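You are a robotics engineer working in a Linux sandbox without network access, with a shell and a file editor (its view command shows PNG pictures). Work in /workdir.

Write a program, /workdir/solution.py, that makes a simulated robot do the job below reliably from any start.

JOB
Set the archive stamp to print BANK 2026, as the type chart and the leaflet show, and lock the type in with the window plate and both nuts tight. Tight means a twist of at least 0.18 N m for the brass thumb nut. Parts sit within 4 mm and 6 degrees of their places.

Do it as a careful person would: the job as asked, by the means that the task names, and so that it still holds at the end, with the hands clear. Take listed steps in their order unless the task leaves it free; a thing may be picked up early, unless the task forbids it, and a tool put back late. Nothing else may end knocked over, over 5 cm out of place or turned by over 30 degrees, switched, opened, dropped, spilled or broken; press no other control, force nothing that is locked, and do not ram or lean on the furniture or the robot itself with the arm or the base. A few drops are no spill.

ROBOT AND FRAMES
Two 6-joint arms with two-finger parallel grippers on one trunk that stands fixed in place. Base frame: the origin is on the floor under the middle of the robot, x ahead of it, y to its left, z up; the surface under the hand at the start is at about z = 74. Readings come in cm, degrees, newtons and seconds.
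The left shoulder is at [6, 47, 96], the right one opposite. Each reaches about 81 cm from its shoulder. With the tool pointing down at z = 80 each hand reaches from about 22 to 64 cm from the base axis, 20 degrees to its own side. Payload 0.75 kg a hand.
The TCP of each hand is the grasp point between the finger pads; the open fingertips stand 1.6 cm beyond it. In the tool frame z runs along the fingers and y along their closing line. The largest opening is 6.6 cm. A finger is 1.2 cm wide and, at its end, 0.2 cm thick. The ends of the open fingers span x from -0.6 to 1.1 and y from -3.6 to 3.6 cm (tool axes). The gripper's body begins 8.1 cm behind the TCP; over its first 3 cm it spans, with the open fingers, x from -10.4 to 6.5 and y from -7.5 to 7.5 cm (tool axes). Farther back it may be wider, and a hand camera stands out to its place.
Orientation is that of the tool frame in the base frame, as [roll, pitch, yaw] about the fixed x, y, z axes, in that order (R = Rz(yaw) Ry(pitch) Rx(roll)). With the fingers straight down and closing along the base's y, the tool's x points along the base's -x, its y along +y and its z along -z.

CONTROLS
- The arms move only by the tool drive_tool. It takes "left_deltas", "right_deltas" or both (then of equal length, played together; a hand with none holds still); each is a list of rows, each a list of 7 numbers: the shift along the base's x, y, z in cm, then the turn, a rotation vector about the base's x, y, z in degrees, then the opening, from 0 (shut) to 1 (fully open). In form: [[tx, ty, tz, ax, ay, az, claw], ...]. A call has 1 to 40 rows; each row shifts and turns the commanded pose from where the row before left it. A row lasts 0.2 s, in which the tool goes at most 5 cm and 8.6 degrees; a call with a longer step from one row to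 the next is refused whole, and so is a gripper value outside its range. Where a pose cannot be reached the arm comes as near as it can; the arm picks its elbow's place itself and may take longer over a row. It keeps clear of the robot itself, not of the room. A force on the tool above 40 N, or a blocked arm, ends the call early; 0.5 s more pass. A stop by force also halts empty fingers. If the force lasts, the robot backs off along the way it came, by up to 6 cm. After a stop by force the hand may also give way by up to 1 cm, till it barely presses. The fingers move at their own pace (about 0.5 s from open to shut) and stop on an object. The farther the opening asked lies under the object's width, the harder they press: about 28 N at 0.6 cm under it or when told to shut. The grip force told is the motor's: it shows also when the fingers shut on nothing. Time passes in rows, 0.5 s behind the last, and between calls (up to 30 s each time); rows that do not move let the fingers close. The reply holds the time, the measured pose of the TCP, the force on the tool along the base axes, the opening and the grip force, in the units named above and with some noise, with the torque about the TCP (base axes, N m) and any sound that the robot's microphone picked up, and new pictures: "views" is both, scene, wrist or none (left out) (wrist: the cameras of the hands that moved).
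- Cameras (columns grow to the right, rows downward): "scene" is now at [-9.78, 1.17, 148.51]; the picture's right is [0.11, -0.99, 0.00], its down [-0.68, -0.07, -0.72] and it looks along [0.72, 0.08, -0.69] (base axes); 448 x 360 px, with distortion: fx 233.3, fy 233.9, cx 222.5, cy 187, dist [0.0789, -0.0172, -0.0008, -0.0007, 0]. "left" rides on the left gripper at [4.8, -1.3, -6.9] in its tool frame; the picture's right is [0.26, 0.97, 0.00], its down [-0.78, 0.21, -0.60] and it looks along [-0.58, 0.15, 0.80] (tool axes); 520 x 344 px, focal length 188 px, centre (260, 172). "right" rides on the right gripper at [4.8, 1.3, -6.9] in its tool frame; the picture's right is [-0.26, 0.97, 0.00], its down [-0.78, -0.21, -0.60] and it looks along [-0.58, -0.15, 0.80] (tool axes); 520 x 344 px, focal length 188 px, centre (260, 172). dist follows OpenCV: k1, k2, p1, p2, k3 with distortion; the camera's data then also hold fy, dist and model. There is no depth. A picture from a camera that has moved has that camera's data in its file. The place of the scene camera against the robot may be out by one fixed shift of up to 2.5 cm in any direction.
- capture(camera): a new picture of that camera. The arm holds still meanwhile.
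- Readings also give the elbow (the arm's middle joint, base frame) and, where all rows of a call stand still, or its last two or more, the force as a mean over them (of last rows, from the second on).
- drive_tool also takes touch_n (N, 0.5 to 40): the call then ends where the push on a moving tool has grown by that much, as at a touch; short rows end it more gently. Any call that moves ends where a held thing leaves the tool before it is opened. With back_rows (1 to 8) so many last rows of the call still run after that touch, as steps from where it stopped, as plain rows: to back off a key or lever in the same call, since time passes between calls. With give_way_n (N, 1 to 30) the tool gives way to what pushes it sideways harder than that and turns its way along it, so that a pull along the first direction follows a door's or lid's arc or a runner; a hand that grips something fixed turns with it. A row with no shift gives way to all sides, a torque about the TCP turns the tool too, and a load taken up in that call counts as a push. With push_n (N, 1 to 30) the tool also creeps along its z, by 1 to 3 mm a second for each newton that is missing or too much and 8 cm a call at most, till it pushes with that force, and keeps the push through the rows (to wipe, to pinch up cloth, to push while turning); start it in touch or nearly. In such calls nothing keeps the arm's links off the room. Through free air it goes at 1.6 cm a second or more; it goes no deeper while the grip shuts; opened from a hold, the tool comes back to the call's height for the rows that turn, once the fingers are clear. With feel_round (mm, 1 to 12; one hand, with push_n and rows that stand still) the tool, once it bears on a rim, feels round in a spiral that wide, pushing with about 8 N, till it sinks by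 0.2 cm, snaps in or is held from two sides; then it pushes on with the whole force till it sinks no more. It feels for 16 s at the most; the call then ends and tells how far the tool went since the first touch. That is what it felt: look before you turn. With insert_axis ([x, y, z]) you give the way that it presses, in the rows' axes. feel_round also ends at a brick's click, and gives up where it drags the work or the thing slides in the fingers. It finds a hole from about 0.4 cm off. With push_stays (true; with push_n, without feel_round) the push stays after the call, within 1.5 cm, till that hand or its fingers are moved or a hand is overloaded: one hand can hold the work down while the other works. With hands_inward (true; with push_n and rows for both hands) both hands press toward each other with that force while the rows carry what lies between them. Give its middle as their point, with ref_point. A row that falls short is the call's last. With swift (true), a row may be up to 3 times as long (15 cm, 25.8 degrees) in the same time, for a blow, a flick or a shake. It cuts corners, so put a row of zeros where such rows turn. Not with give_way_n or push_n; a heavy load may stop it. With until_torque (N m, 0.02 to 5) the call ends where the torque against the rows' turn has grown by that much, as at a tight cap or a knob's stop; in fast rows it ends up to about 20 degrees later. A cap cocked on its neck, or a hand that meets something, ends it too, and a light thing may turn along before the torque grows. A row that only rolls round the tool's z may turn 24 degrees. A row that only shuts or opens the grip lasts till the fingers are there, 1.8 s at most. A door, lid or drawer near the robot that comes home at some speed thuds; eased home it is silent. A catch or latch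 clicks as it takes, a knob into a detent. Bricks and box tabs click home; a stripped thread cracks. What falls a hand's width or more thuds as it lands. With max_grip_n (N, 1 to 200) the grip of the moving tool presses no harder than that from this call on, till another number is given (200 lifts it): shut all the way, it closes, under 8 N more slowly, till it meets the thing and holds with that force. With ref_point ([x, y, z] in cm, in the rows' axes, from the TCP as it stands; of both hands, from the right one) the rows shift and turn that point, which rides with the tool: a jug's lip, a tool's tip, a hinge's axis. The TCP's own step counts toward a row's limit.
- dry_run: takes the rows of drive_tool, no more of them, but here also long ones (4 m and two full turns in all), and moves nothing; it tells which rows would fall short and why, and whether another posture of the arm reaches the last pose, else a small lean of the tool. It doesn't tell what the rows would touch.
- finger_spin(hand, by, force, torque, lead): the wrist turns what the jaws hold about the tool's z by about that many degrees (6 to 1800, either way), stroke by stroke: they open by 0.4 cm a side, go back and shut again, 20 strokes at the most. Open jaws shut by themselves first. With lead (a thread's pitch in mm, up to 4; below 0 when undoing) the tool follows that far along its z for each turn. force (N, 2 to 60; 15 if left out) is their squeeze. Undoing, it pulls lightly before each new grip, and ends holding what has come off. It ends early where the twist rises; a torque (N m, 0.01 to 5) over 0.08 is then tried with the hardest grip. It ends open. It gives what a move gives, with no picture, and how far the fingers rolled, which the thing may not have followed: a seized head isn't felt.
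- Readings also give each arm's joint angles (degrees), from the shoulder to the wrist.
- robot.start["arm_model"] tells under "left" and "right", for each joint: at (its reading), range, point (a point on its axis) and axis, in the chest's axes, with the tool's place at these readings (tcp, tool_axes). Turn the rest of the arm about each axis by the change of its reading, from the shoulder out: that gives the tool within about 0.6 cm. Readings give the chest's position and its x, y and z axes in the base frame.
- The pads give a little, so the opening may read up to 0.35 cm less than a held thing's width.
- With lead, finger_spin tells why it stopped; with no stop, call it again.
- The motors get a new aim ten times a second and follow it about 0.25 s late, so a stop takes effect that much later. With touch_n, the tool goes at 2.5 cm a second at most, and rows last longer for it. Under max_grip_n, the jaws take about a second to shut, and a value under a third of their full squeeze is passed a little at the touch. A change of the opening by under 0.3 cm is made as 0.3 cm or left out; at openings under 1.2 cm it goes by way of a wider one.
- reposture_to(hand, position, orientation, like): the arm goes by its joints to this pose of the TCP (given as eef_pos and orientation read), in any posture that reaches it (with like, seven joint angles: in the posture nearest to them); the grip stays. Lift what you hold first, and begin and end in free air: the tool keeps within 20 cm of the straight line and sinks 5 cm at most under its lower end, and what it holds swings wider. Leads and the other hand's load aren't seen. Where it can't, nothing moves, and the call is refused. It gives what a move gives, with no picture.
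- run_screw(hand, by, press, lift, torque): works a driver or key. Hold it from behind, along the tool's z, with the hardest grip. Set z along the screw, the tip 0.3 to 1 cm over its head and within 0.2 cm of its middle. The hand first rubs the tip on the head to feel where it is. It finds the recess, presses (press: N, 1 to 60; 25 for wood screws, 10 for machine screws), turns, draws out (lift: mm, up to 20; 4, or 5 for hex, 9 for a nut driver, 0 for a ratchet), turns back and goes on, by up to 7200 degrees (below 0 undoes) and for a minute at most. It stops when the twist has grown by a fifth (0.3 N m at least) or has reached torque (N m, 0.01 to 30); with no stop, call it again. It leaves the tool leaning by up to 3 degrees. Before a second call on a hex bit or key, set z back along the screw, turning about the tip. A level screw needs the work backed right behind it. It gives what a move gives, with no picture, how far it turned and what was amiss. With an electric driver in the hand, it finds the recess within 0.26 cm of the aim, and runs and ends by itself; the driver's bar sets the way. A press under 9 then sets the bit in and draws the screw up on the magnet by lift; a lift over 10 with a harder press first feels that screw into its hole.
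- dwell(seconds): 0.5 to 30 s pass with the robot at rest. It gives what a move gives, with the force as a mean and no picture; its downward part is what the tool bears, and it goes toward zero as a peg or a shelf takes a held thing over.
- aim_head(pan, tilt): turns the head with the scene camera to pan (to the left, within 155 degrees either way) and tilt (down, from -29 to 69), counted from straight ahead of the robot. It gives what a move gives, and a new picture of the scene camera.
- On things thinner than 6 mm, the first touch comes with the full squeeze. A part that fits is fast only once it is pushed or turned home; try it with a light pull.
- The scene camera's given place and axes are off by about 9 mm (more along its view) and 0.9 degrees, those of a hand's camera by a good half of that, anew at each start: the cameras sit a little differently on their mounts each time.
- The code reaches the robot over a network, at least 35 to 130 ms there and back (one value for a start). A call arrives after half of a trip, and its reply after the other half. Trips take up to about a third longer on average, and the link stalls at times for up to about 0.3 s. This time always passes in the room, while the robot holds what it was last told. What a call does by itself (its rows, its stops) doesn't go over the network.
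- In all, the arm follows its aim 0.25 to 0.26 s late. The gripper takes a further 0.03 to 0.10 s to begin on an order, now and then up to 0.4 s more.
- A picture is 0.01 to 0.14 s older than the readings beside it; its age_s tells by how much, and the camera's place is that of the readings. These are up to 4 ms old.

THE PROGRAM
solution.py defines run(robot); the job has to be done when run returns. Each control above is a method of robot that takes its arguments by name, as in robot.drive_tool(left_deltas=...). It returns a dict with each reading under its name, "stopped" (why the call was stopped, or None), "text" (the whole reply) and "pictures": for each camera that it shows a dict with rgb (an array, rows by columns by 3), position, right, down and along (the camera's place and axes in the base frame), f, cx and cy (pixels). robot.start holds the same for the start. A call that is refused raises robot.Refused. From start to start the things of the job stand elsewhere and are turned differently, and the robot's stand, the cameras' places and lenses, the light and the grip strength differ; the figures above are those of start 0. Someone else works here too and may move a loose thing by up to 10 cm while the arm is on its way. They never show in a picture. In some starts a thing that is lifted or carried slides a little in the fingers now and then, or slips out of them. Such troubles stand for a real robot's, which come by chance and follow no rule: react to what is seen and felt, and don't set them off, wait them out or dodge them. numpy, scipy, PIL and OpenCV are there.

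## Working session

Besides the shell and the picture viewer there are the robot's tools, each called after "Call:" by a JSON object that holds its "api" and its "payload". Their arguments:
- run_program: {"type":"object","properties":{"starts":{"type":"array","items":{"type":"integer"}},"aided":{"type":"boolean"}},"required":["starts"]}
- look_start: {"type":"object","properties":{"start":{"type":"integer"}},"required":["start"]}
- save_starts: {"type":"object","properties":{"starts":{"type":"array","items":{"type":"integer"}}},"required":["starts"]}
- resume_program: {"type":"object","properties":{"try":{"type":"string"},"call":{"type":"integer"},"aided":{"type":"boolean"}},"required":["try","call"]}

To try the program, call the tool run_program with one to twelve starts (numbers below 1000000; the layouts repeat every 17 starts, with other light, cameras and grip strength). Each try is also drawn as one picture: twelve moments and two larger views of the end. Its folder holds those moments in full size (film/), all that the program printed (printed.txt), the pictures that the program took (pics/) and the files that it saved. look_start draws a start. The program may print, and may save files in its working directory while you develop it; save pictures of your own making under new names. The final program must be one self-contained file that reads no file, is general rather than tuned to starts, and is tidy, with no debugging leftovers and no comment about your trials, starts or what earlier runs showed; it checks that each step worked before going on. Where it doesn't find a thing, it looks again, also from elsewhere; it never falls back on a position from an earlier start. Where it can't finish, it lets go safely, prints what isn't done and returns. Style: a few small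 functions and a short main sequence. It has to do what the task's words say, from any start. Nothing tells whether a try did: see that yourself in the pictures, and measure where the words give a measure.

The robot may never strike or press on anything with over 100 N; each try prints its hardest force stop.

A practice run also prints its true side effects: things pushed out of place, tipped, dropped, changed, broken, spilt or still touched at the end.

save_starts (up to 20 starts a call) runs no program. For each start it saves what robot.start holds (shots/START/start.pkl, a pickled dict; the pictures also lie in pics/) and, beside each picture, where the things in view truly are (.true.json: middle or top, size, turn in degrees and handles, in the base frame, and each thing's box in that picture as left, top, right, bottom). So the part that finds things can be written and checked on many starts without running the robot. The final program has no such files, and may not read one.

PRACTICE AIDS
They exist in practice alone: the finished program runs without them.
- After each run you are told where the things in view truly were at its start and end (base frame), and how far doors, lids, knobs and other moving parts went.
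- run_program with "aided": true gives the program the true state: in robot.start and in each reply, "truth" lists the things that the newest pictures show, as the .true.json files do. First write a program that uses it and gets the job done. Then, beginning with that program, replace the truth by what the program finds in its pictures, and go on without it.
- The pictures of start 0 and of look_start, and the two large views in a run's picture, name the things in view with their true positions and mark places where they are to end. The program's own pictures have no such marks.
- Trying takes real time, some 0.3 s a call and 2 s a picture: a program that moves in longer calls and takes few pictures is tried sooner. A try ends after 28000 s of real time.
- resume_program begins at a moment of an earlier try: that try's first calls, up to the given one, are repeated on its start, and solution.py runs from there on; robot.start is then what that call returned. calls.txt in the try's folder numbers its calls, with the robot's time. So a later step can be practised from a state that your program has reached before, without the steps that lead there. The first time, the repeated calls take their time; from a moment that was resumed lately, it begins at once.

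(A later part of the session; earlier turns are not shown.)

```bash
cd /workdir && cat src/d_arm.py src/e_bench.py
```

```text
# ---------------------------------------------------------------- the arms

TRAVEL_Z = TABLE_Z + 11  # at this height of the TCP, hand and load pass over everything


class Arm:
    """One arm with its camera. Its joints are soft and stick, so each is led by its sag and by its friction."""

    def __init__(self, robot, side):
        self.robot, self.side = robot, side
        model, picture = robot.start['arm_model'][side], robot.start['pictures'][side]
        shoulder, elbow, wrist = np.array(model['point'])[[1, 3, 5]]
        self.shoulder = shoulder + robot.start['chest position']
        self.links = norm([elbow - shoulder, wrist - elbow, model['tcp'] - wrist], axis=1)
        self.sag, self.friction = np.array([0, -1.2, -.5, 0, 0, 0]), np.array([.1, 1.1, .45, .15, .18, .5])
        self.error = np.zeros(6)  # from the pose that is read to the pose that the camera shows
        self.load, self.hold = None, None  # the thing in the fingers, and its pose in the tool frame
        self.note(robot.start)
        self.command, self.opening = self.reading, min(self.width, 6.6)
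        self.told_mount = inv(self.reading) @ told_camera(picture)
        self.mount = true_mount(picture, self.told_mount, self.width)
        self.aim(self.reading)

    def note(self, reply):
        self.reply, self.width = reply, reply[self.side + '_width']
        self.reading = at(*reply[self.side + '_eef_pos'], *reply[self.side + '_orientation'][::-1])

    @property
    def pose(self):
        return moved(self.reading, self.error)

    @property
    def twist(self):
        return self.joints(self.reading)[5]

    @property
    def holds(self):
        """Whether the fingers are as far apart as the load is wide."""
        return bool(self.load) and -.5 < self.width - self.load.span(inv(self.hold)) < .25

    def offset(self, pose):
        """From the origin of that pose to that of the load."""
        return gap(pose, self.pose @ self.hold)[:3]

    def look(self):
        picture = self.robot.capture(camera=self.side)['pictures'][self.side]
        self.reading = told_camera(picture) @ inv(self.told_mount)
        view = hand_view(picture, self.pose @ self.mount)
        fingers = np.zeros(view.valid.shape, np.uint8)
        for hull in finger_hulls(self.width):
            cv2.fillConvexPoly(fingers, cv2.convexHull(np.int32(view.pixel(apply(self.pose, hull)).round())), 1)
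        view.valid = grow(fingers, 5) == 0
        return view

    def align(self, view, seen, true):
        """Correct the poses of the hand and its view, so that what was seen at one pose lies at the other."""
        self.error = gap(self.reading, true @ inv(seen) @ self.pose)
        view.pose = self.pose @ self.mount

    def stretch(self, pose):
        return norm(apply(pose, (0, 0, -self.links[2])) - self.shoulder)

    def joints(self, pose):
        upper, fore, hand = self.links
        x, y, z = apply(pose, (0, 0, -hand)) - self.shoulder
        span = np.clip(self.stretch(pose), 5, upper + fore - .1)
        yaw, slope = np.degrees([np.arctan2(y, x), np.arctan2(-z, np.hypot(x, y))])
        rise, fall = (np.degrees(np.arccos((a * a + span * span - b * b) / (2 * a * span)))
                      for a, b in ((upper, fore), (fore, upper)))
        wrist = inv(at(yaw=yaw, pitch=slope + fall)) @ pose @ at(pitch=-90)
        return np.r_[yaw, slope - rise, rise + fall, Rotation.from_matrix(wrist[:3, :3]).as_euler('XYX', degrees=True)]

    def tool(self, q):
        upper, fore, hand = self.links
        return (at(*self.shoulder, q[0], q[1]) @ at(upper, pitch=q[2]) @ at(fore, roll=q[3])
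                @ at(pitch=q[4], roll=q[5]) @ at(hand, pitch=90))

    def reaches(self, pose, limit=59.3):
        pose = moved(pose, -self.error)
        if not 18 < self.stretch(pose) < limit:
            return False
        swivel, bend, roll = self.joints(pose)[3:]
        return abs(swivel) < 110 and 22 < bend < 108 and abs(roll) < 160

    def aim(self, command):
        """Give the commanded pose outright, so that later steps count from a known one."""
        angles = Rotation.from_matrix(command[:3, :3]).as_euler('xyz', degrees=True)
        try:
            self.note(self.robot.reposture_to(hand=self.side, position=list(command[:3, 3]), orientation=list(angles),
                                              like=self.reply[self.side + '_joint angles']))
            self.command = command
        except self.robot.Refused:
            pass  # the earlier command stands

    def send(self, commands, **options):
        rows = []
        for command in commands:
            step = gap(self.command, command)
            count = int(max(norm(step[:3]) / 4.8, norm(step[3:]) / 8.4)) + 1
            rows += [[*step / count, self.opening / 6.6]] * count
            self.command = command
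        for first in range(0, len(rows), 40):
            self.note(self.robot.drive_tool(**{self.side + '_deltas': rows[first:first + 40]}, **options))
            if self.reply['stopped']:
                reason, self.command = self.reply['stopped'], self.reading
                self.aim(self.reading)
                raise Trouble(reason)

    def glide(self, *goals, pace=3.):
        """Go through the goals on straight lines. Returns the last joint angles and the side each was led from."""
        q = self.joints(self.reading)
        side = np.clip((self.joints(self.command) - q - self.sag) / self.friction, -1, 1)
        commands = []
        for goal in goals:
            first, goal = q, moved(goal, -self.error)
            start, last = self.tool(first), self.joints(goal)
            count = 3 + int(max(norm(goal[:3, 3] - start[:3, 3]) / pace, abs(last - first)[3:].max() / 7) * 1.3)
            for share in (1 - np.cos(np.linspace(0, np.pi, count + 1)[1:])) / 2:
                way = self.tool(first + share * (last - first))
                way[:3, 3] = start[:3, 3] + share * (goal[:3, 3] - start[:3, 3])
                before, q = q, self.joints(way)
                side = np.clip(side + (q - before) / .08, -1, 1)
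                commands.append(self.tool(q + self.sag + side * self.friction))
        self.send(commands)
        return q, side

    def move(self, *goals, within=.3, tries=4):
        """Go through free air, and correct till the hand is that near to the last goal."""
        learnt, nearest = (self.sag, self.friction), np.inf
        for count in range(tries):
            before = self.joints(self.reading)
            q, side = self.glide(*goals)
            short = np.clip(q - self.joints(self.reading), -1, 1)
            far = abs(q - before).max() > 8
            self.sag = np.clip(self.sag + short * (.8 if far else .45), -4, 4)
            self.friction = np.clip(self.friction + short * side * (.03 if far else .1), (.08, .8, .3, .1, .1, .1), 1.6)
            goals = goals[-1:]
            miss = norm(gap(self.pose, goals[0]) * (1, 1, .5, .1, .1, .1))
            if miss < within:
                return
            nearest = min(nearest, norm(gap(self.pose, goals[0])[:3]))
            if count and miss > within + 1 or count > 2 and nearest > max(.5, 2 * within):
                self.sag, self.friction = learnt
                self.relax()
                raise Trouble(f'the {self.side} hand is held back')

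    def press(self, depth):
        """Bear straight down on what the tool touches, as hard as if it were aimed that much deeper; below 0, pull."""
        q, reach = self.joints(self.command), norm((self.command[:3, 3] - self.shoulder)[:2])
        levers = np.array([0, reach, reach - self.links[0] * np.cos(np.radians(q[1])), 0, 0, 0])
        self.send([self.tool(q + np.degrees(share * depth * levers / (levers @ levers))) for share in (.3, .6, 1, 1)])

    def sway(self, shifts):
        """Lead the TCP through level shifts from its aim by the wrist alone, which sticks least; a press stays on."""
        wrist = apply(self.command, (0, 0, -self.links[2]))
        swings = [np.degrees(np.cross(self.command[:3, 2], (x, y, 0)) / self.links[2]) for x, y in shifts]
        self.send([frame(wrist, turn(swing) @ self.command[:3, :3]) @ at(z=self.links[2]) for swing in swings])

    def lift(self, height):
        """Rise or sink a little by the shoulder alone, and leave that joint free of any urge to go on."""
        angle = -np.degrees(height / norm((self.command[:3, 3] - self.shoulder)[:2]))
        q, lead = self.joints(self.command), np.array([0, np.sign(angle) * self.friction[1], 0, 0, 0, 0])
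        step = np.array([0, angle, 0, 0, -angle, 0])
        self.send([self.tool(q + step * a + lead * b) for a, b in ((0, .6), (.3, 1), (.7, 1), (1, 1), (1, 1), (1, 1), (1, 0))])

    def travel(self, goal, within=.6):
        """Go up, over and down."""
        corners = [raised(pose, TRAVEL_Z - pose[2, 3]) for pose in (self.pose, goal) if pose[2, 3] < TRAVEL_Z - .5]
        self.move(*corners, goal, within=within)

    def park(self):
        place = at(self.shoulder[0] + 26, self.shoulder[1], TRAVEL_Z + 6) @ DOWN
        if norm(gap(self.pose, place)[:3]) > 5:
            self.travel(place, within=5)

    def roll(self, to, pace=23., **options):
        """Turn the last joint to that angle. Returns whether a torque stopped it before."""
        command, angle = self.command, to - self.joints(self.command)[5]
        count = int(abs(angle) / pace) + 1
        rows = [[0, 0, 0, *command[:3, 2] * angle / count, self.opening / 6.6]] * count
        self.note(self.robot.drive_tool(**{self.side + '_deltas': rows}, **options))
        reason = self.reply['stopped'] or ''
        self.command = self.reading if reason else command @ at(yaw=angle)
        if reason:
            self.aim(command @ at(yaw=self.twist - self.joints(command)[5]))
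        return 'torque' in reason

    def relax(self):
        """Stop pressing on anything."""
        self.send([self.tool(self.joints(self.reading) + self.sag)] * 2)

    def grip(self, opening):
        self.opening = opening
        self.send([self.command] * 3)


# ---------------------------------------------------------------- keeping track of the things

SEEN = .45  # the least score of a match that counts


def upright(pose, z):
    return at(*pose[:2, 3], z, heading(pose))


def viewpoint(arm, x, y, height):
    """The most nearly upright pose of the hand from which its camera sees that place on the table."""
    bearing = np.degrees(np.arctan2(y - arm.shoulder[1], x - arm.shoulder[0]))
    poses = [at(x, y, TABLE_Z, bearing, -tilt) @ at(yaw=-bearing) @ at(2, 0, height) @ DOWN for tilt in range(0, 45, 3)]
    return next((pose for pose in poses if arm.reaches(pose, 58.5)), poses[-1])


class Bench:
    """Both arms, the block with the parts that are mounted on it, and the loose things."""

    def __init__(self, robot):
        self.left, self.right = Arm(robot, 'left'), Arm(robot, 'right')
        self.arms = self.left, self.right
        self.block, self.mounted, self.loose, self.surveys = None, [], [], 0
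        self.released = None  # a part that was let go on the block and has not been checked yet

    def use(self, arm):
        (self.right if arm is self.left else self.left).park()
        return arm

    def mount(self, name, pose):
        """From now on, count a part at this pose in the block's frame as a piece of the block."""
        self.mounted.append(name)
        self.block.model = Model(self.block.model.faces + placed(MODELS[name].faces, pose))

    def survey(self):
        """Look over the whole table, each time from other places."""
        aside, views = (0, 3, -3)[self.surveys % 3], []
        self.surveys += 1
        for arm, lanes in ((self.right, (-3, -22)), (self.left, (41, 18))):
            self.use(arm)
            for y, way in zip(lanes, (1, -1)):
                for x in (25, 34, 43, 52, 61)[::way]:
                    arm.travel(viewpoint(arm, x - abs(aside), y + aside, 14 + aside / 2), within=1.5)
                    views.append(arm.look())
        block, *things = find_things(views)
        self.loose = [thing for thing in things if thing.score > (.25 if thing.name == 'plate' else SEEN)]
        for thing in self.loose:
            thing.pose = upright(thing.pose, TABLE_Z + REST_HEIGHT * (thing.name == 'plate'))
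        if self.block is None:
            self.measure_block(block)

    def measure_block(self, block):
        self.left.travel(viewpoint(self.left, *block.pose[:2, 3], 14))
        view = self.left.look()
        _, pose = search(view, [(block.model, at())], [block.pose @ at(yaw=yaw) for yaw in range(-8, 9, 2)], 3, 4)[0]
        score, pose = fit(view, block.model, pose, (1, 1, 1, 2, 2, 3), steps=(4, 2, 1))
        if score < SEEN:
            raise Trouble('the stamp block was not found')
        self.block = Thing('block', upright(pose, TABLE_Z))
        self.left.align(view, pose, self.block.pose)

    def sight_block(self, arm, anew=False):
        """Take a picture, and correct the hand's pose by the block in it."""
        view = arm.look()
        others = [(arm.load.model, arm.pose @ arm.hold)] if arm.load else []
        slack = (.6, .6, .6, .3, .3, 1) if anew else (.4, .1, .2, .3, .3, .7)
        starts = [((8, 4, 2, 1), 0), ((4, 2, 1), 0)] + [((2, 1), x) for x in (-.5, -.25, 0, .25, .5) if not anew]
        score, pose = best(fit(view, self.block.model, self.block.pose, slack, others, steps, self.block.pose @ at(x))
                           for steps, x in starts)
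        if score < SEEN:
            raise Trouble('the stamp block is not in sight')
        arm.align(view, pose, self.block.pose)
        return view

    def sight_load(self, arm, view=None):
        """Measure how the thing sits in the fingers."""
        view, thing = view or arm.look(), arm.load
        across = abs(arm.hold[1, :3])
        slack, least = np.r_[.3 - .25 * across, .3 + 3 * across], SEEN
        if thing.name == 'spacer':  # it is dim between the fingers and shows little more than its outline
            slack, least = (.01, .1, .01, .1, .1, .1), .1
        score, pose = fit(view, thing.model, arm.pose @ arm.hold, slack, [self.block.body], (4, 2, 1))
        if score < least or not arm.holds:
            raise Trouble(f'{thing.name} is not in the fingers as it should be')
        arm.hold = inv(arm.pose) @ pose

    def sight(self, arm, thing, anew=False):
        """Take a picture of a loose thing; correct its place, and the height and lean of the hand."""
        view, z = arm.look(), thing.pose[2, 3]
        if anew and thing.name != 'plate':
            match = recognise(view, 'type' if thing.name in STROKES else thing.name, thing.pose[:3, 3])
            if match.name != thing.name or match.score < SEEN:
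                raise Trouble(f'{thing.name} is no longer where it was')
            thing.pose = upright(match.pose, z)
        others = [(MODELS['rest'], raised(thing.pose, -REST_HEIGHT))] if thing.name == 'plate' else []
        score, pose = fit(view, thing.model, thing.pose, (1, 1, .4, 1.5, 1.5, 6), others, (8, 4, 2, 1) if others and anew else (2, 1))
        if score < SEEN:
            raise Trouble(f'{thing.name} is no longer where it was')
        thing.pose = upright(pose, z)
        arm.align(view, pose, thing.pose)

    def find(self, name, arm):
        matches = [thing for thing in self.loose if thing.name == name]
        if not matches:
            raise Trouble(f'{name} was not found')
        return min(matches, key=lambda thing: -thing.score if name == 'spacer' else norm(thing.pose[:3, 3] - arm.shoulder))
```

```bash
cd /workdir && cat src/f_handle.py src/g_job.py
```

```text
# ---------------------------------------------------------------- taking things and putting them down

def grip_pose(name, yaw, tilt=0):
    """A pose of the tool, in the frame of the thing, that holds it. At yaw 0 the fingers close along its y."""
    pad_height = {'nut': .95, 'plate': .3, 'spacer': 1.6}.get(name, 1.9)
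    off_centre = 2.5 * (name == 'plate')  # so that the camera sees an end of the window from above
    return at(z=pad_height, yaw=yaw) @ at(-off_centre, pitch=tilt) @ at(.1, 0, 1) @ DOWN


def hand_outline(opening):
    """Points on the outside of the fingers, the gripper's body and the camera, in the tool frame."""
    edges = [((x0, s * (opening / 2 + .3), 1.6), (x1, s * (opening / 2 + 1.8), -3))
             for s in (-1, 1) for x0, x1 in ((-.3, -1.2), (.75, 2))]
    edges += [((x, -7.5, -8.1), (x, 7.5, -8.1)) for x in (-10.4, -5, 2, 6.5)] + [((7.5, -3.5, -6), (7.5, 3.5, -6))]
    return np.concatenate([np.linspace(a, b, 10) for a, b in edges])


def is_free(bench, thing, pose, opening):
    """Whether the hand at that pose keeps clear of the table and of all other things."""
    points = apply(pose, hand_outline(opening))
    others = [other for other in (bench.block, *bench.loose) if other is not thing]
    return points[:, 2].min() > TABLE_Z and not any(other.blocks(points) for other in others)


def can_take(bench, arm, thing, pose, grip):
    tool = pose @ grip
    return (arm.reaches(tool) and arm.reaches(tool @ at(z=-7), 60) and arm.reaches(raised(tool, 6), 60)
            and is_free(bench, thing, tool, thing.span(grip) + 1.4))


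def grasp(arm, thing, tool):
    """Go down to that pose, shut the fingers, which square the thing up between them, and lift it."""
    arm.move(tool @ at(z=-2), tool, within=.15)
    arm.grip(0)
    grip = inv(thing.pose) @ arm.pose
    skew = (np.degrees(np.arctan2(grip[1, 1], grip[0, 1])) + 45) % 90 - 45
    arm.load, arm.hold = thing, inv(grip) @ at(yaw=skew)
    arm.hold[1, 3] = 0
    if not arm.holds:
        raise Trouble(f'the fingers missed {thing.name}')
    arm.move(raised(arm.pose, 3.5), within=1)


def take(bench, arm, thing, grip):
    def tool():
        """A round thing keeps the heading that the grip was chosen for."""
        return at(*thing.pose[:3, 3], planned if thing.name == 'nut' else heading(thing.pose)) @ grip

    planned = heading(thing.pose)
    bench.use(arm).opening = min(thing.span(grip) + 1.6, 6.6)
    arm.travel(tool() @ at(z=-7.5))
    bench.sight(arm, thing, anew=True)
    arm.move(tool() @ at(z=-3.5))
    bench.sight(arm, thing)
    bench.loose.remove(thing)
    grasp(arm, thing, tool())


def press_down(arm, pose, depth=.5):
    """Lower the load to a pose and on, till something bears it. Returns how far above the pose it stays."""
    for count in (1, 2, 3):
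        arm.glide(raised(pose, -depth * count) @ inv(arm.hold), pace=1)
        above = (arm.pose @ arm.hold)[2, 3] - pose[2, 3]
        if above > .3 - depth * count:
            break
    return above


def let_go(arm, room=1.4):
    arm.relax()
    thing, thing.pose = arm.load, arm.pose @ arm.hold
    arm.load = None
    arm.grip(min(arm.width + room, 6.6))
    return thing


def put_down(bench, arm, pose):
    arm.travel(raised(pose, 1.5) @ inv(arm.hold), within=.4)
    bench.sight_load(arm)
    press_down(arm, pose)
    thing = let_go(arm, 1.8)
    thing.pose = upright(thing.pose, TABLE_Z)
    bench.loose.append(thing)
    arm.move(arm.pose @ at(z=-4), within=1)


def free_poses(bench, thing):
    """Places on the table with room round them, those in front of the block first."""
    places = np.array([(x, y, TABLE_Z) for x in range(27, 61, 2) for y in range(-31, 50, 2)], float)
    room = np.min([other.distance(places) for other in (bench.block, *bench.loose) if other is not thing], 0)
    places = places[room > 4]
    places = places[np.argsort(norm(places[:, :2] - (33, 1), axis=1))[:25]]
    return [at(*place, yaw) for place in places for yaw in sorted(range(-180, 180, 15), key=abs)]


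def put_aside(bench, arm):
    for pose in free_poses(bench, arm.load):
        if can_take(bench, arm, arm.load, pose, inv(arm.hold)):
            return put_down(bench, arm, pose)
    raise Trouble(f'there is no room for {arm.load.name}')


def relay(bench, thing, arm, wanted):
    """Set the thing down at a place from which that arm can take it with one of the wanted grips."""
    def awkwardness(helper, yaw, tilt):
        swivel, _, roll = helper.joints(thing.pose @ grip_pose(thing.name, yaw, tilt))[3:]
        return abs(tilt) + abs((yaw + 45) % 90 - 45) * (thing.name != 'nut') + abs(swivel) / 10 + abs(roll) / 20

    yaws = range(0, 360, 15) if thing.name == 'nut' else [yaw + skew for yaw in range(0, 360, 90) for skew in (-16, -8, 0, 8, 16)]
    ways = [(helper, yaw, tilt) for helper in (bench.right, bench.left) for yaw in yaws for tilt in range(-44, 45, 4)]
    targets = [pose for pose in free_poses(bench, thing) if any(arm.reaches(pose @ grip, 58.5) for grip in wanted)]
    for helper, yaw, tilt in sorted(ways, key=lambda way: awkwardness(*way)):
        if can_take(bench, helper, thing, thing.pose, grip_pose(thing.name, yaw, tilt)):
            squared = grip_pose(thing.name, yaw if thing.name == 'nut' else round(yaw / 90) * 90, tilt)
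            for pose in targets:
                if can_take(bench, helper, thing, pose, squared):
                    take(bench, helper, thing, grip_pose(thing.name, yaw, tilt))
                    return put_down(bench, helper, at(*pose[:3, 3], heading(pose @ squared @ helper.hold)))
    raise Trouble(f'{thing.name} is out of reach')


def fetch(bench, name, arm, yaws, tilt=0):
    """Get the thing into that hand, with the tool turned against it by one of the yaws and by the tilt."""
    wanted = [grip_pose(name, yaw, tilt) for yaw in yaws]
    if arm.load and (name == 'plate' or any(is_near(inv(arm.hold), grip, .7, .7, .6, 10) for grip in wanted)):
        return
    for holder in bench.arms:
        if holder.load:
            put_aside(bench, holder)
    thing = bench.find(name, arm)
    for _ in range(3):
        for grip in wanted:
            if can_take(bench, arm, thing, thing.pose, grip):
                return take(bench, arm, thing, at(y=.3 * (name == 'spacer')) @ grip)
        relay(bench, thing, arm, wanted)
    raise Trouble(f'{name} could not be brought into reach')


# ---------------------------------------------------------------- the type and the plate

ROW = ('B', 'A', 'N', 'K', 'spacer', '2', '0', '2', '6')  # from the right end of the channel
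WIGGLE = np.array([size * np.array([np.cos(i * np.pi / 4), np.sin(i * np.pi / 4)])
                   for i, size in enumerate([*np.linspace(.1, .28, 13), .2, .1, 0], 1)])


def hover(bench, arm, pose, height, before=0):
    """Bring the load to just over its place on the block. Measure both there, and first from higher and further right."""
    high = raised(pose, height + (3.5 if before else 2.3))
    arm.travel(at(y=-before) @ high @ inv(arm.hold))
    bench.sight_load(arm, bench.sight_block(arm, anew=True))
    arm.move(*[goal @ inv(arm.hold) for goal in [high] * bool(before) + [raised(pose, height)]], within=.15)
    bench.sight_load(arm, bench.sight_block(arm))


def check_seated(bench, place):
    """Check that the part just let go lies at that place on the block; if not, take it up again."""
    arm, thing, seat = bench.left, bench.released, bench.block.pose @ place
    grip = grip_pose(thing.name, -90)
    arm.move(arm.pose @ at(z=min(arm.pose[2, 3] - (seat @ grip)[2, 3] - 4, 0)), within=1)
    view = bench.sight_block(arm)
    if thing.name == 'plate':
        wrong, slack = [at(z=.6), at(z=1.3), at(z=1.8)], (.2, .3, .3, 2, .3, 1)
    else:
        wrong, slack = [at(x, 0, .35, pitch=pitch) for x in (-.3, .3) for pitch in (-13, 13)], (.2, .3, .2, 2, 2, 2)
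    matches = [fit(view, thing.model, guess, slack, [bench.block.body]) for guess in [seat, thing.pose] + [seat @ w for w in wrong]]
    score, thing.pose = best((score + .06 * is_near(seat, pose, .4, .5, .45, 8), pose) for score, pose in matches)
    print('SET', thing.name, '%.2f' % score, gap(seat, thing.pose))
    if score < SEEN:
        bench.released = None
        raise Trouble(f'{thing.name} is not to be seen on the block')
    if not is_near(seat, thing.pose, .4, .5, .45, 8):
        arm.opening = min(thing.span(grip) + 1.4, 6.6)
        grasp(arm, thing, upright(thing.pose, thing.pose[2, 3]) @ grip)
        bench.released = None
        raise Trouble(f'{thing.name} did not lie in its place')
    bench.released = None
    bench.mount(thing.name, place)


def insert_type(bench, name, start):
    """Dip the front edge of the foot into the channel, draw it against the wall, straighten up and slide it home."""
    arm, depth = bench.left, RIM - FLOOR
    aside = min(.7, HALF_LENGTH - start - WIDTH[name] - .35)

    def piece(x, y, z, tilt):
        return bench.block.pose @ at(x - HALF_WIDTH, start + WIDTH[name] / 2 + y, FLOOR + z, pitch=-tilt, roll=-2) @ at(1.5)

    def lead(x, y, z, tilt):
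        """Returns the height that the front edge has got to."""
        arm.glide(piece(x, y, z, tilt) @ inv(arm.hold), pace=.5)
        print('  type', np.array([x, y, z, tilt]), np.array([x, y, z]) + arm.offset(piece(x, y, z, tilt)))
        return z + arm.offset(piece(x, y, z, tilt))[2]

    fetch(bench, name, arm, [-90])
    hover(bench, arm, piece(.4, max(aside, .5), depth, 10), .6, before=3)
    lead(.4, aside, depth + .4, 10)
    touch = lead(.4, aside, -.25, 10)
    lead(-.8, aside, touch - .2, 10)
    lead(-.6, aside, -.25, 0)
    lead(0, -.5, -.1, 0)
    above = press_down(arm, piece(0, -.3, 0, 0))
    print('  above %.2f' % above)
    if above > .4:
        raise Trouble(f'{name} does not go into the channel')


def set_type(bench, name):
    start = sum(WIDTH[other] for other in bench.mounted) - HALF_LENGTH
    if not bench.released:
        insert_type(bench, name, start)
        bench.released = let_go(bench.left)
    check_seated(bench, at(0, start + WIDTH[name] / 2, FLOOR))


def lower_plate(bench):
    """Hook a corner of the window over the end of the row, draw it against the row, level the plate and press it down."""
    arm, top = bench.left, FLOOR + 2.55 - PLATE_SEAT

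    def plate(x, y, z, pitch=0, roll=0):
        return bench.block.pose @ at(x - 1.1, y + HALF_LENGTH, PLATE_SEAT + z, 0, pitch, roll) @ at(1.1, -HALF_LENGTH)

    def lead(*way):
        """Returns where the plate has got to, in the same terms."""
        arm.glide(plate(*way) @ inv(arm.hold), pace=.5)
        print('  plate', np.array(way), gap(plate(0, 0, 0), arm.pose @ arm.hold))
        return way[:3] + arm.offset(plate(*way))

    fetch(bench, 'plate', arm, [-90])
    hover(bench, arm, plate(.35, .3, top, 9, -1.5), .7)
    for pull in (.5, .75, 1):
        touch = lead(.35, .3, top - .4, 9, -1.5)[2]
        hook = lead(.3, -.55, touch - .2, 9, -1.5)[1]
        for way in ((.3, hook + .1, touch - .2, 9), (-pull, hook + .1, touch - .2, 9), (-.7 * pull, hook + .2, touch - .45)):
            lead(*way)
        if lead(-.1, hook + .3, touch - .75)[2] < touch:
            break
        lead(0, .3, top + .9)
        lead(.35, .3, top + .7, 9, -1.5)
    else:
        raise Trouble('the plate does not go over the type')
    heights = [top]
    for aside in (.55, .55, .3, .8, .55, .05, .8, .3):
        x, y, z = arm.offset(plate(0, 0, 0))
        if z > .95:
            lead(-.1, hook + aside, touch - .4)
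            lead(-.05, hook + aside, touch - .75)
        else:
            lead(x, y, max(z - .3, 0))
        arm.press(.8)
        arm.sway(WIGGLE * 1.5)
        heights.append(arm.offset(plate(0, 0, 0))[2])
        print('  wiggled', arm.offset(plate(0, 0, 0)))
        if max(heights[-2:]) < .22:
            return
    raise Trouble('the plate does not go down over the studs')


def set_plate(bench):
    if not bench.released:
        lower_plate(bench)
        bench.released = let_go(bench.left)
    check_seated(bench, at(z=PLATE_SEAT))
```

```bash
cd /workdir && cat src/h_nut.py src/i_main.py; cat dev/log.py dev/r1.py dev/r2.py dev/r17.py
```

```text
# ---------------------------------------------------------------- the nuts

PITCH, NUT_SEAT = .1, TABLE_Z + PLATE_SEAT + PLATE_THICKNESS


def leaning(arm, stud):
    """The most nearly upright pose of the tool on a stud that the arm reaches with ease."""
    bearing = np.degrees(np.arctan2(*(stud[:3, 3] - arm.shoulder)[1::-1]))
    poses = [at(*stud[:3, 3], bearing, -tilt) @ DOWN for tilt in np.arange(0, 14, .5)]
    return next((pose for pose in poses if arm.reaches(pose @ at(z=-2.5), 58.7)), poses[-1])


def nut_on(bench, arm, stud):
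    """Look at a stud with the empty hand. Returns the nut on it, if there is one."""
    bench.use(arm).travel(leaning(arm, raised(stud, 5)))
    view = bench.sight_block(arm, anew=True)
    red, _, blue = np.median(view.sample(apply(stud, ring(.8, .4))[None])[0][0], 0)
    print('  brass', red / blue)
    if red > 1.6 * blue:
        _, pose = fit(view, MODELS['nut'], raised(stud, -.6), (.1, .1, .4, .3, .3, .1), [bench.block.body])
        return Thing('nut', at(*stud[:2, 3], pose[2, 3]))


def catch_thread(arm, spot):
    """Rub the nut lightly round the end of the stud, turn it, and pull. Returns whether the thread holds it."""
    arm.glide(at(*-arm.offset(spot)) @ arm.pose, pace=.3)
    arm.press(.4)
    arm.sway(np.r_[WIGGLE * 1.6, WIGGLE * -1.2])
    before, landed = arm.twist, arm.offset(spot)
    arm.press(.3)
    arm.roll(before + 110, 12, until_torque=.15)
    arm.relax()
    low = arm.pose[2, 3]
    arm.press(-2.3)
    rise = arm.pose[2, 3] - low
    print('  thread', landed, 'rise %.2f' % rise)
    if rise > .28:
        arm.roll(before - 60, 12)
        arm.move(raised(arm.pose, 2), within=1)
    return rise <= .28


def start_nut(bench, arm, stud):
    """Fetch a nut and get it into the thread, aiming a little differently each time."""
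    error, tool = arm.error, leaning(arm, stud)
    for x, y in ((0, 0), (0, 0), (.2, 0), (-.2, 0), (0, .2), (0, -.2)):
        fetch(bench, 'nut', arm, sorted(range(-180, 180, 15), key=abs), -lean(tool))
        arm.error = error
        arm.aim(arm.command)
        hover(bench, arm, frame(stud[:3, 3], (tool @ arm.hold)[:3, :3]), .6)
        if catch_thread(arm, stud @ at(x, y)) and arm.holds:
            arm.press(2.3)
            arm.roll(160, 12, until_torque=.15)
            arm.relax()
            arm.load = None
            return Thing('nut', raised(upright(stud, stud[2, 3]), -.35))
    raise Trouble('the nut does not go onto the stud')


def regrip_nut(bench, arm, nut, angle):
    """Open the fingers, turn them back to that angle and shut them round the nut, just clear of the plate."""
    arm.grip(3.8)
    arm.roll(angle)
    view = arm.look()
    score, seen = fit(view, nut.model, nut.pose, (.3, .3, .02, .3, .3, .1), [bench.block.body])
    if score < .35:
        raise Trouble('the nut is not on its stud')
    arm.align(view, frame(seen[:3, 3]), frame(nut.pose[:3, 3]))
    for _ in range(4):
        x, y, z = (*nut.pose[:2, 3], NUT_SEAT + .3) - apply(arm.pose, (0, 0, 1.6))
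        if abs(z) > .18:
            arm.lift(z)
        elif np.hypot(x, y) > .15:
            arm.sway([(x, y)] * 2)
    arm.grip(0)
    print('  nut %.2f' % score, gap(nut.pose, seen)[:3], (*nut.pose[:2, 3], NUT_SEAT + .3) - apply(arm.pose, (0, 0, 1.6)), arm.width)


def tighten_nut(bench, arm, nut):
    """Run the nut down stroke by stroke till it bears on the plate; then turn on slowly to well over the torque asked."""
    for _ in range(12):
        regrip_nut(bench, arm, nut, -160)
        height = max(nut.pose[2, 3] - NUT_SEAT, 0)
        bears = arm.roll(160, 23 if height > .25 else 10, until_torque=.15)
        print('  stroke', bears, arm.twist, height, arm.reply[arm.side + '_torque'][2], arm.reply[arm.side + '_grasp_force'])
        nut.pose = raised(nut.pose, -min((arm.twist + 160) / 360 * PITCH, height))
        for torque in (.27, .21) * bears:
            regrip_nut(bench, arm, nut, -45)
            if arm.roll(-15, 3, until_torque=torque):
                print('  tight', torque, arm.twist)
                return
    raise Trouble('the nut does not get tight')


def set_nut(bench, arm, side):
    stud = bench.block.pose @ at(0, side * STUD_Y, STUD_TOP)
    nut = None if arm.load else nut_on(bench, arm, stud)
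    if nut:
        arm.opening = 3.8
        arm.move(at(*stud[:2, 3], NUT_SEAT + .6) @ frame(axes=leaning(arm, stud)[:3, :3]) @ at(z=-1.6), within=.2)
    tighten_nut(bench, arm, nut or start_nut(bench, arm, stud))
    arm.grip(3.8)
    arm.move(raised(arm.pose, 4), within=1)
    nut = nut_on(bench, arm, stud)
    print('  NUT', nut and nut.pose[2, 3] - NUT_SEAT)
    if not nut or nut.pose[2, 3] > NUT_SEAT + .3:
        raise Trouble('the nut does not sit on the plate')
    bench.mount('nut', at(0, side * STUD_Y, NUT_SEAT - TABLE_Z))


# ---------------------------------------------------------------- the job

def recover(bench, afresh):
    """Raise the hands. Keep what they hold, or put it down to take it afresh; look for what they have lost."""
    for arm in bench.arms:
        if not arm.holds:
            arm.load = None
            arm.grip(min(arm.width + 1.4, 6.6))
        if arm.pose[2, 3] < TRAVEL_Z - 2:
            arm.move(raised(arm.pose, 4), within=1)
    if not bench.released and not any(arm.load for arm in bench.arms):
        bench.survey()
    for arm in bench.arms:
        if afresh and arm.load and arm.load.name != 'plate':
            put_aside(bench, arm)


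def attempt(bench, step, *details):
    """Do a step, with several goes if need be. Returns whether it is done."""
    for count in range(8):
        try:
            if count:
                recover(bench, afresh=count % 3 == 2)
            step(bench, *details)
            return True
        except Trouble as trouble:
            print(f'Trouble: {trouble}.')
    return False


def clear_hands(bench):
    """Put down what the hands still hold, and draw them back."""
    for arm in bench.arms:
        for action in (lambda: arm.load and put_aside(bench, arm), lambda: arm.grip(6.6), arm.park):
            try:
                action()
            except Trouble as trouble:
                print(f'Trouble: {trouble}.')


def run(robot):
    bench = Bench(robot)
    steps = [('finding the parts', Bench.survey), *((f'setting {name}', set_type, name) for name in ROW),
             ('the plate', set_plate), ('the right nut', set_nut, bench.right, -1), ('the left nut', set_nut, bench.left, 1)]
    while steps and attempt(bench, *steps[0][1:]):
        del steps[0]
    clear_hands(bench)
    print('Not done: ' + ', '.join(step[0] for step in steps) + '.' if steps else 'The stamp is set and locked.')


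# ======== DEV ========
import pickle, time, os, builtins, traceback
np.set_printoptions(precision=2,suppress=True,linewidth=250,formatter={'float':'{:.2f}'.format})
exec(open('/workdir/dev/show.py').read()) if False else None
LOG=open('dev.txt','w'); FITS=[]; NPIC=[0]; CALLS=[0]; TRUTH={}; QUIET=[0]
def log(*a): builtins.print(f'[{CALLS[0]}]',*a,file=LOG,flush=True)
def print(*a): builtins.print(*a); log(*a)
class Spy:
    def __init__(s,r): s._r=r; s.start=r.start; s.Refused=r.Refused
    def __getattr__(s,n):
        f=getattr(s._r,n)
        def g(**k):
            r=f(**k); CALLS[0]+=1
            for sd in ('left','right'):
                if sd+'_ft_force' in r and norm(r[sd+'_ft_force'])>24: log('   FORCE',sd,np.array(r[sd+'_ft_force']),n)
            if r.get('truth'): TRUTH['now']=r['truth']
            if r.get('stopped') or 'sound' in r['text']: log(n,'STOPPED',r.get('stopped'),r['text'].split('head pan')[-1][18:300].replace('\n',' | '))
            return r
        return g
def wrap(cls,name,after):
    f=getattr(cls,name)
    def g(s,*a,**k):
        r=f(s,*a,**k); after(s,r,*a,**k); return r
    setattr(cls,name,g)
wrap(Arm,'glide',lambda s,r,*g,**k: log(' ',s.side[0],'to',g[-1][:3,3],'off',-gap(s.pose,g[-1]),'w',s.width,'sag',s.sag,'fr',s.friction))
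wrap(Arm,'align',lambda s,r,*a: log('   error',s.side[0],s.error))
wrap(Arm,'grip',lambda s,r,o: log('   grip',o,s.width))
wrap(Arm,'roll',lambda s,r,to,*a,**k: log('   roll',to,k,'->',r,'%.1f'%s.twist,'Tz',s.reply[s.side+'_torque'][2],'w',s.width,s.pose[:3,3]))
def _looked(s,v):
    NPIC[0]+=1; v.n=CALLS[0]
wrap(Arm,'look',_looked)
MOUNTS=[]
wrap(Bench,'mount',lambda s,r,n,p: MOUNTS.append((n,p)))
def mname(o): return ([n for n,m in MODELS.items() if m is o]+['block'])[0]
_fit=fit
def fit(view,model,guess,slack,others=(),*a,**k):
    score,pose=_fit(view,model,guess,slack,others,*a,**k)
    name=[mname(model)]
    if name and hasattr(view,'n') and not QUIET[0]:
        log('   fit',name[0],'%.2f'%score,gap(at(),inv(guess)@pose))
        FITS.append(dict(n=view.n,name=name[0],rgb=np.uint8(np.clip(view.rgb,0,255)),valid=np.packbits(view.valid),pose=view.pose,lens=view.lens,guess=guess,slack=slack,out=pose,score=score,args=(a,k),
                         others=[(mname(o),p) for o,p in others],mounts=list(MOUNTS)))
    return score,pose
_recognise=recognise
def recognise(*a,**k):
    QUIET[0]+=1; t=_recognise(*a,**k); QUIET[0]-=1
    log('   recognise',t.name,'%.2f'%t.score,t.pose[:3,3],'%.0f'%heading(t.pose)); return t
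_find_things=find_things
def find_things(views):
    pickle.dump([(np.uint8(np.clip(v.rgb,0,255)),v.valid,v.pose,v.lens) for v in views],open(f'survey{CALLS[0]}.pkl','wb'))
    return _find_things(views)
def checkpoint(bench,tag):
    arms={a.side:{k:v for k,v in vars(a).items() if k not in ('robot','load','reply')} for a in (bench.left,bench.right)}
    pack=lambda L:[(t.name,t.pose,t.score) for t in L]
    pickle.dump(dict(arms=arms,load={a.side:pack([a.load] if a.load else []) for a in (bench.left,bench.right)},block=pack([bench.block]),mounted=MOUNTS,loose=pack(bench.loose),calls=CALLS[0],surveys=bench.surveys),open(f'state_{tag}.pkl','wb'))
    log('CHECKPOINT',tag)
def restore(robot,blob):
    d=pickle.loads(blob); b=Bench.__new__(Bench); un=lambda L:[Thing(*t) for t in L]
    for side,v in d['arms'].items():
        a=Arm.__new__(Arm); vars(a).update(v); a.robot=robot; a.load=(un(d['load'][side])+[None])[0]; setattr(b,side,a)
    b.arms=b.left,b.right; b.block=un(d['block'])[0]; b.mounted=[]; [b.mount(*m) for m in d['mounted']]; b.loose=un(d['loose']); b.surveys=d['surveys']; b.released=None; CALLS[0]=d['calls']
    return b
def finish():
    pickle.dump(FITS,open('fits.pkl','wb')); print('cpu %.0f s, pictures'%time.process_time(),NPIC[0])
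_attempt=attempt
NAMES=['0',*'123456789','p','n','m']
def attempt(bench,step,*a):
    r=_attempt(bench,step,*a)
    if r:
        if step is Bench.survey: print(' '.join('%s:%.2f'%(t.name,t.score) for t in bench.loose))
        checkpoint(bench,NAMES[len(bench.mounted)])
    return r
_run=run
def run(robot):
    try: _run(Spy(robot))
    except Exception: print(traceback.format_exc())
    finish()
NAMES=['0',*'123456789','p','n','m']
def run(robot):
    robot=Spy(robot)
    try:
        bench=restore(robot,BLOB)
        for a in bench.arms: a.note(robot.start)
        steps=[*((set_type,name) for name in ROW),(set_plate,),(set_nut,bench.right,-1),(set_nut,bench.left,1)]
        for step in steps[len(bench.mounted):]:
            if not attempt(bench,*step): print('GAVE UP'); break
            checkpoint(bench,NAMES[len(bench.mounted)])
        clear_hands(bench)
    except Exception: print(traceback.format_exc())
    finish()
def nt(arm,stud):
    r=arm.robot.capture(camera=arm.side)
    n=[t for t in r['truth'] if t['name'].startswith('brass')]
    b=[t for t in r['truth'] if t['name'].startswith('stamp')]
    if b: TRUTH['b']=np.array(b[0]['centre'])+(0,np.sign(stud[1,3]-10)*11.3,3.03)
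    n=min(n,key=lambda t:norm(np.array(t['centre'])-TRUTH['b'])) if n else None
    return '%s~%s/%s/%s'%(arm.offset(stud) if arm.load else '',n and np.array(n['centre'])-TRUTH['b'],n and n['tilt'],n and n['yaw'])
def run(robot):
    robot=Spy(robot)
    np.set_printoptions(formatter={'float':lambda v:('%.2f'%v).replace('0.','.')})
    try:
        bench=restore(robot,BLOB)
        for a in bench.arms: a.note(robot.start)
        arm=bench.right; stud=bench.block.pose@at(0,-STUD_Y,STUD_TOP)
        nut_on(bench,arm,stud)
        error, tool = arm.error, leaning(arm, stud)
        for trial in range(9):
            fetch(bench, 'nut', arm, sorted(range(-180, 180, 15), key=abs), -lean(tool))
            arm.error = error
            arm.aim(arm.command)
            hover(bench, arm, frame(stud[:3, 3], (tool @ arm.hold)[:3, :3]), .6)
            print('hover',nt(arm,stud))
            if catch_thread(arm,stud):
                arm.roll(-60,12); arm.move(raised(arm.pose, 2), within=1)
            if trial%3==2: put_aside(bench,arm)
        nut=start_nut(bench,arm,stud)
        for k in range(8):
            regrip_nut(bench, arm, nut, -160)
            T=[]
            for to in ((160,) if k<5 else range(-120,161,40)):
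                arm.roll(to,10); T.append(arm.reply['right_torque'][2])
            nut.pose=raised(nut.pose,-min(.089,max(nut.pose[2,3]-NUT_SEAT,0)))
            if k>4: print('stroke %s'%np.array(T),nt(arm,stud))
    except Exception: print(traceback.format_exc())
    finish()
```

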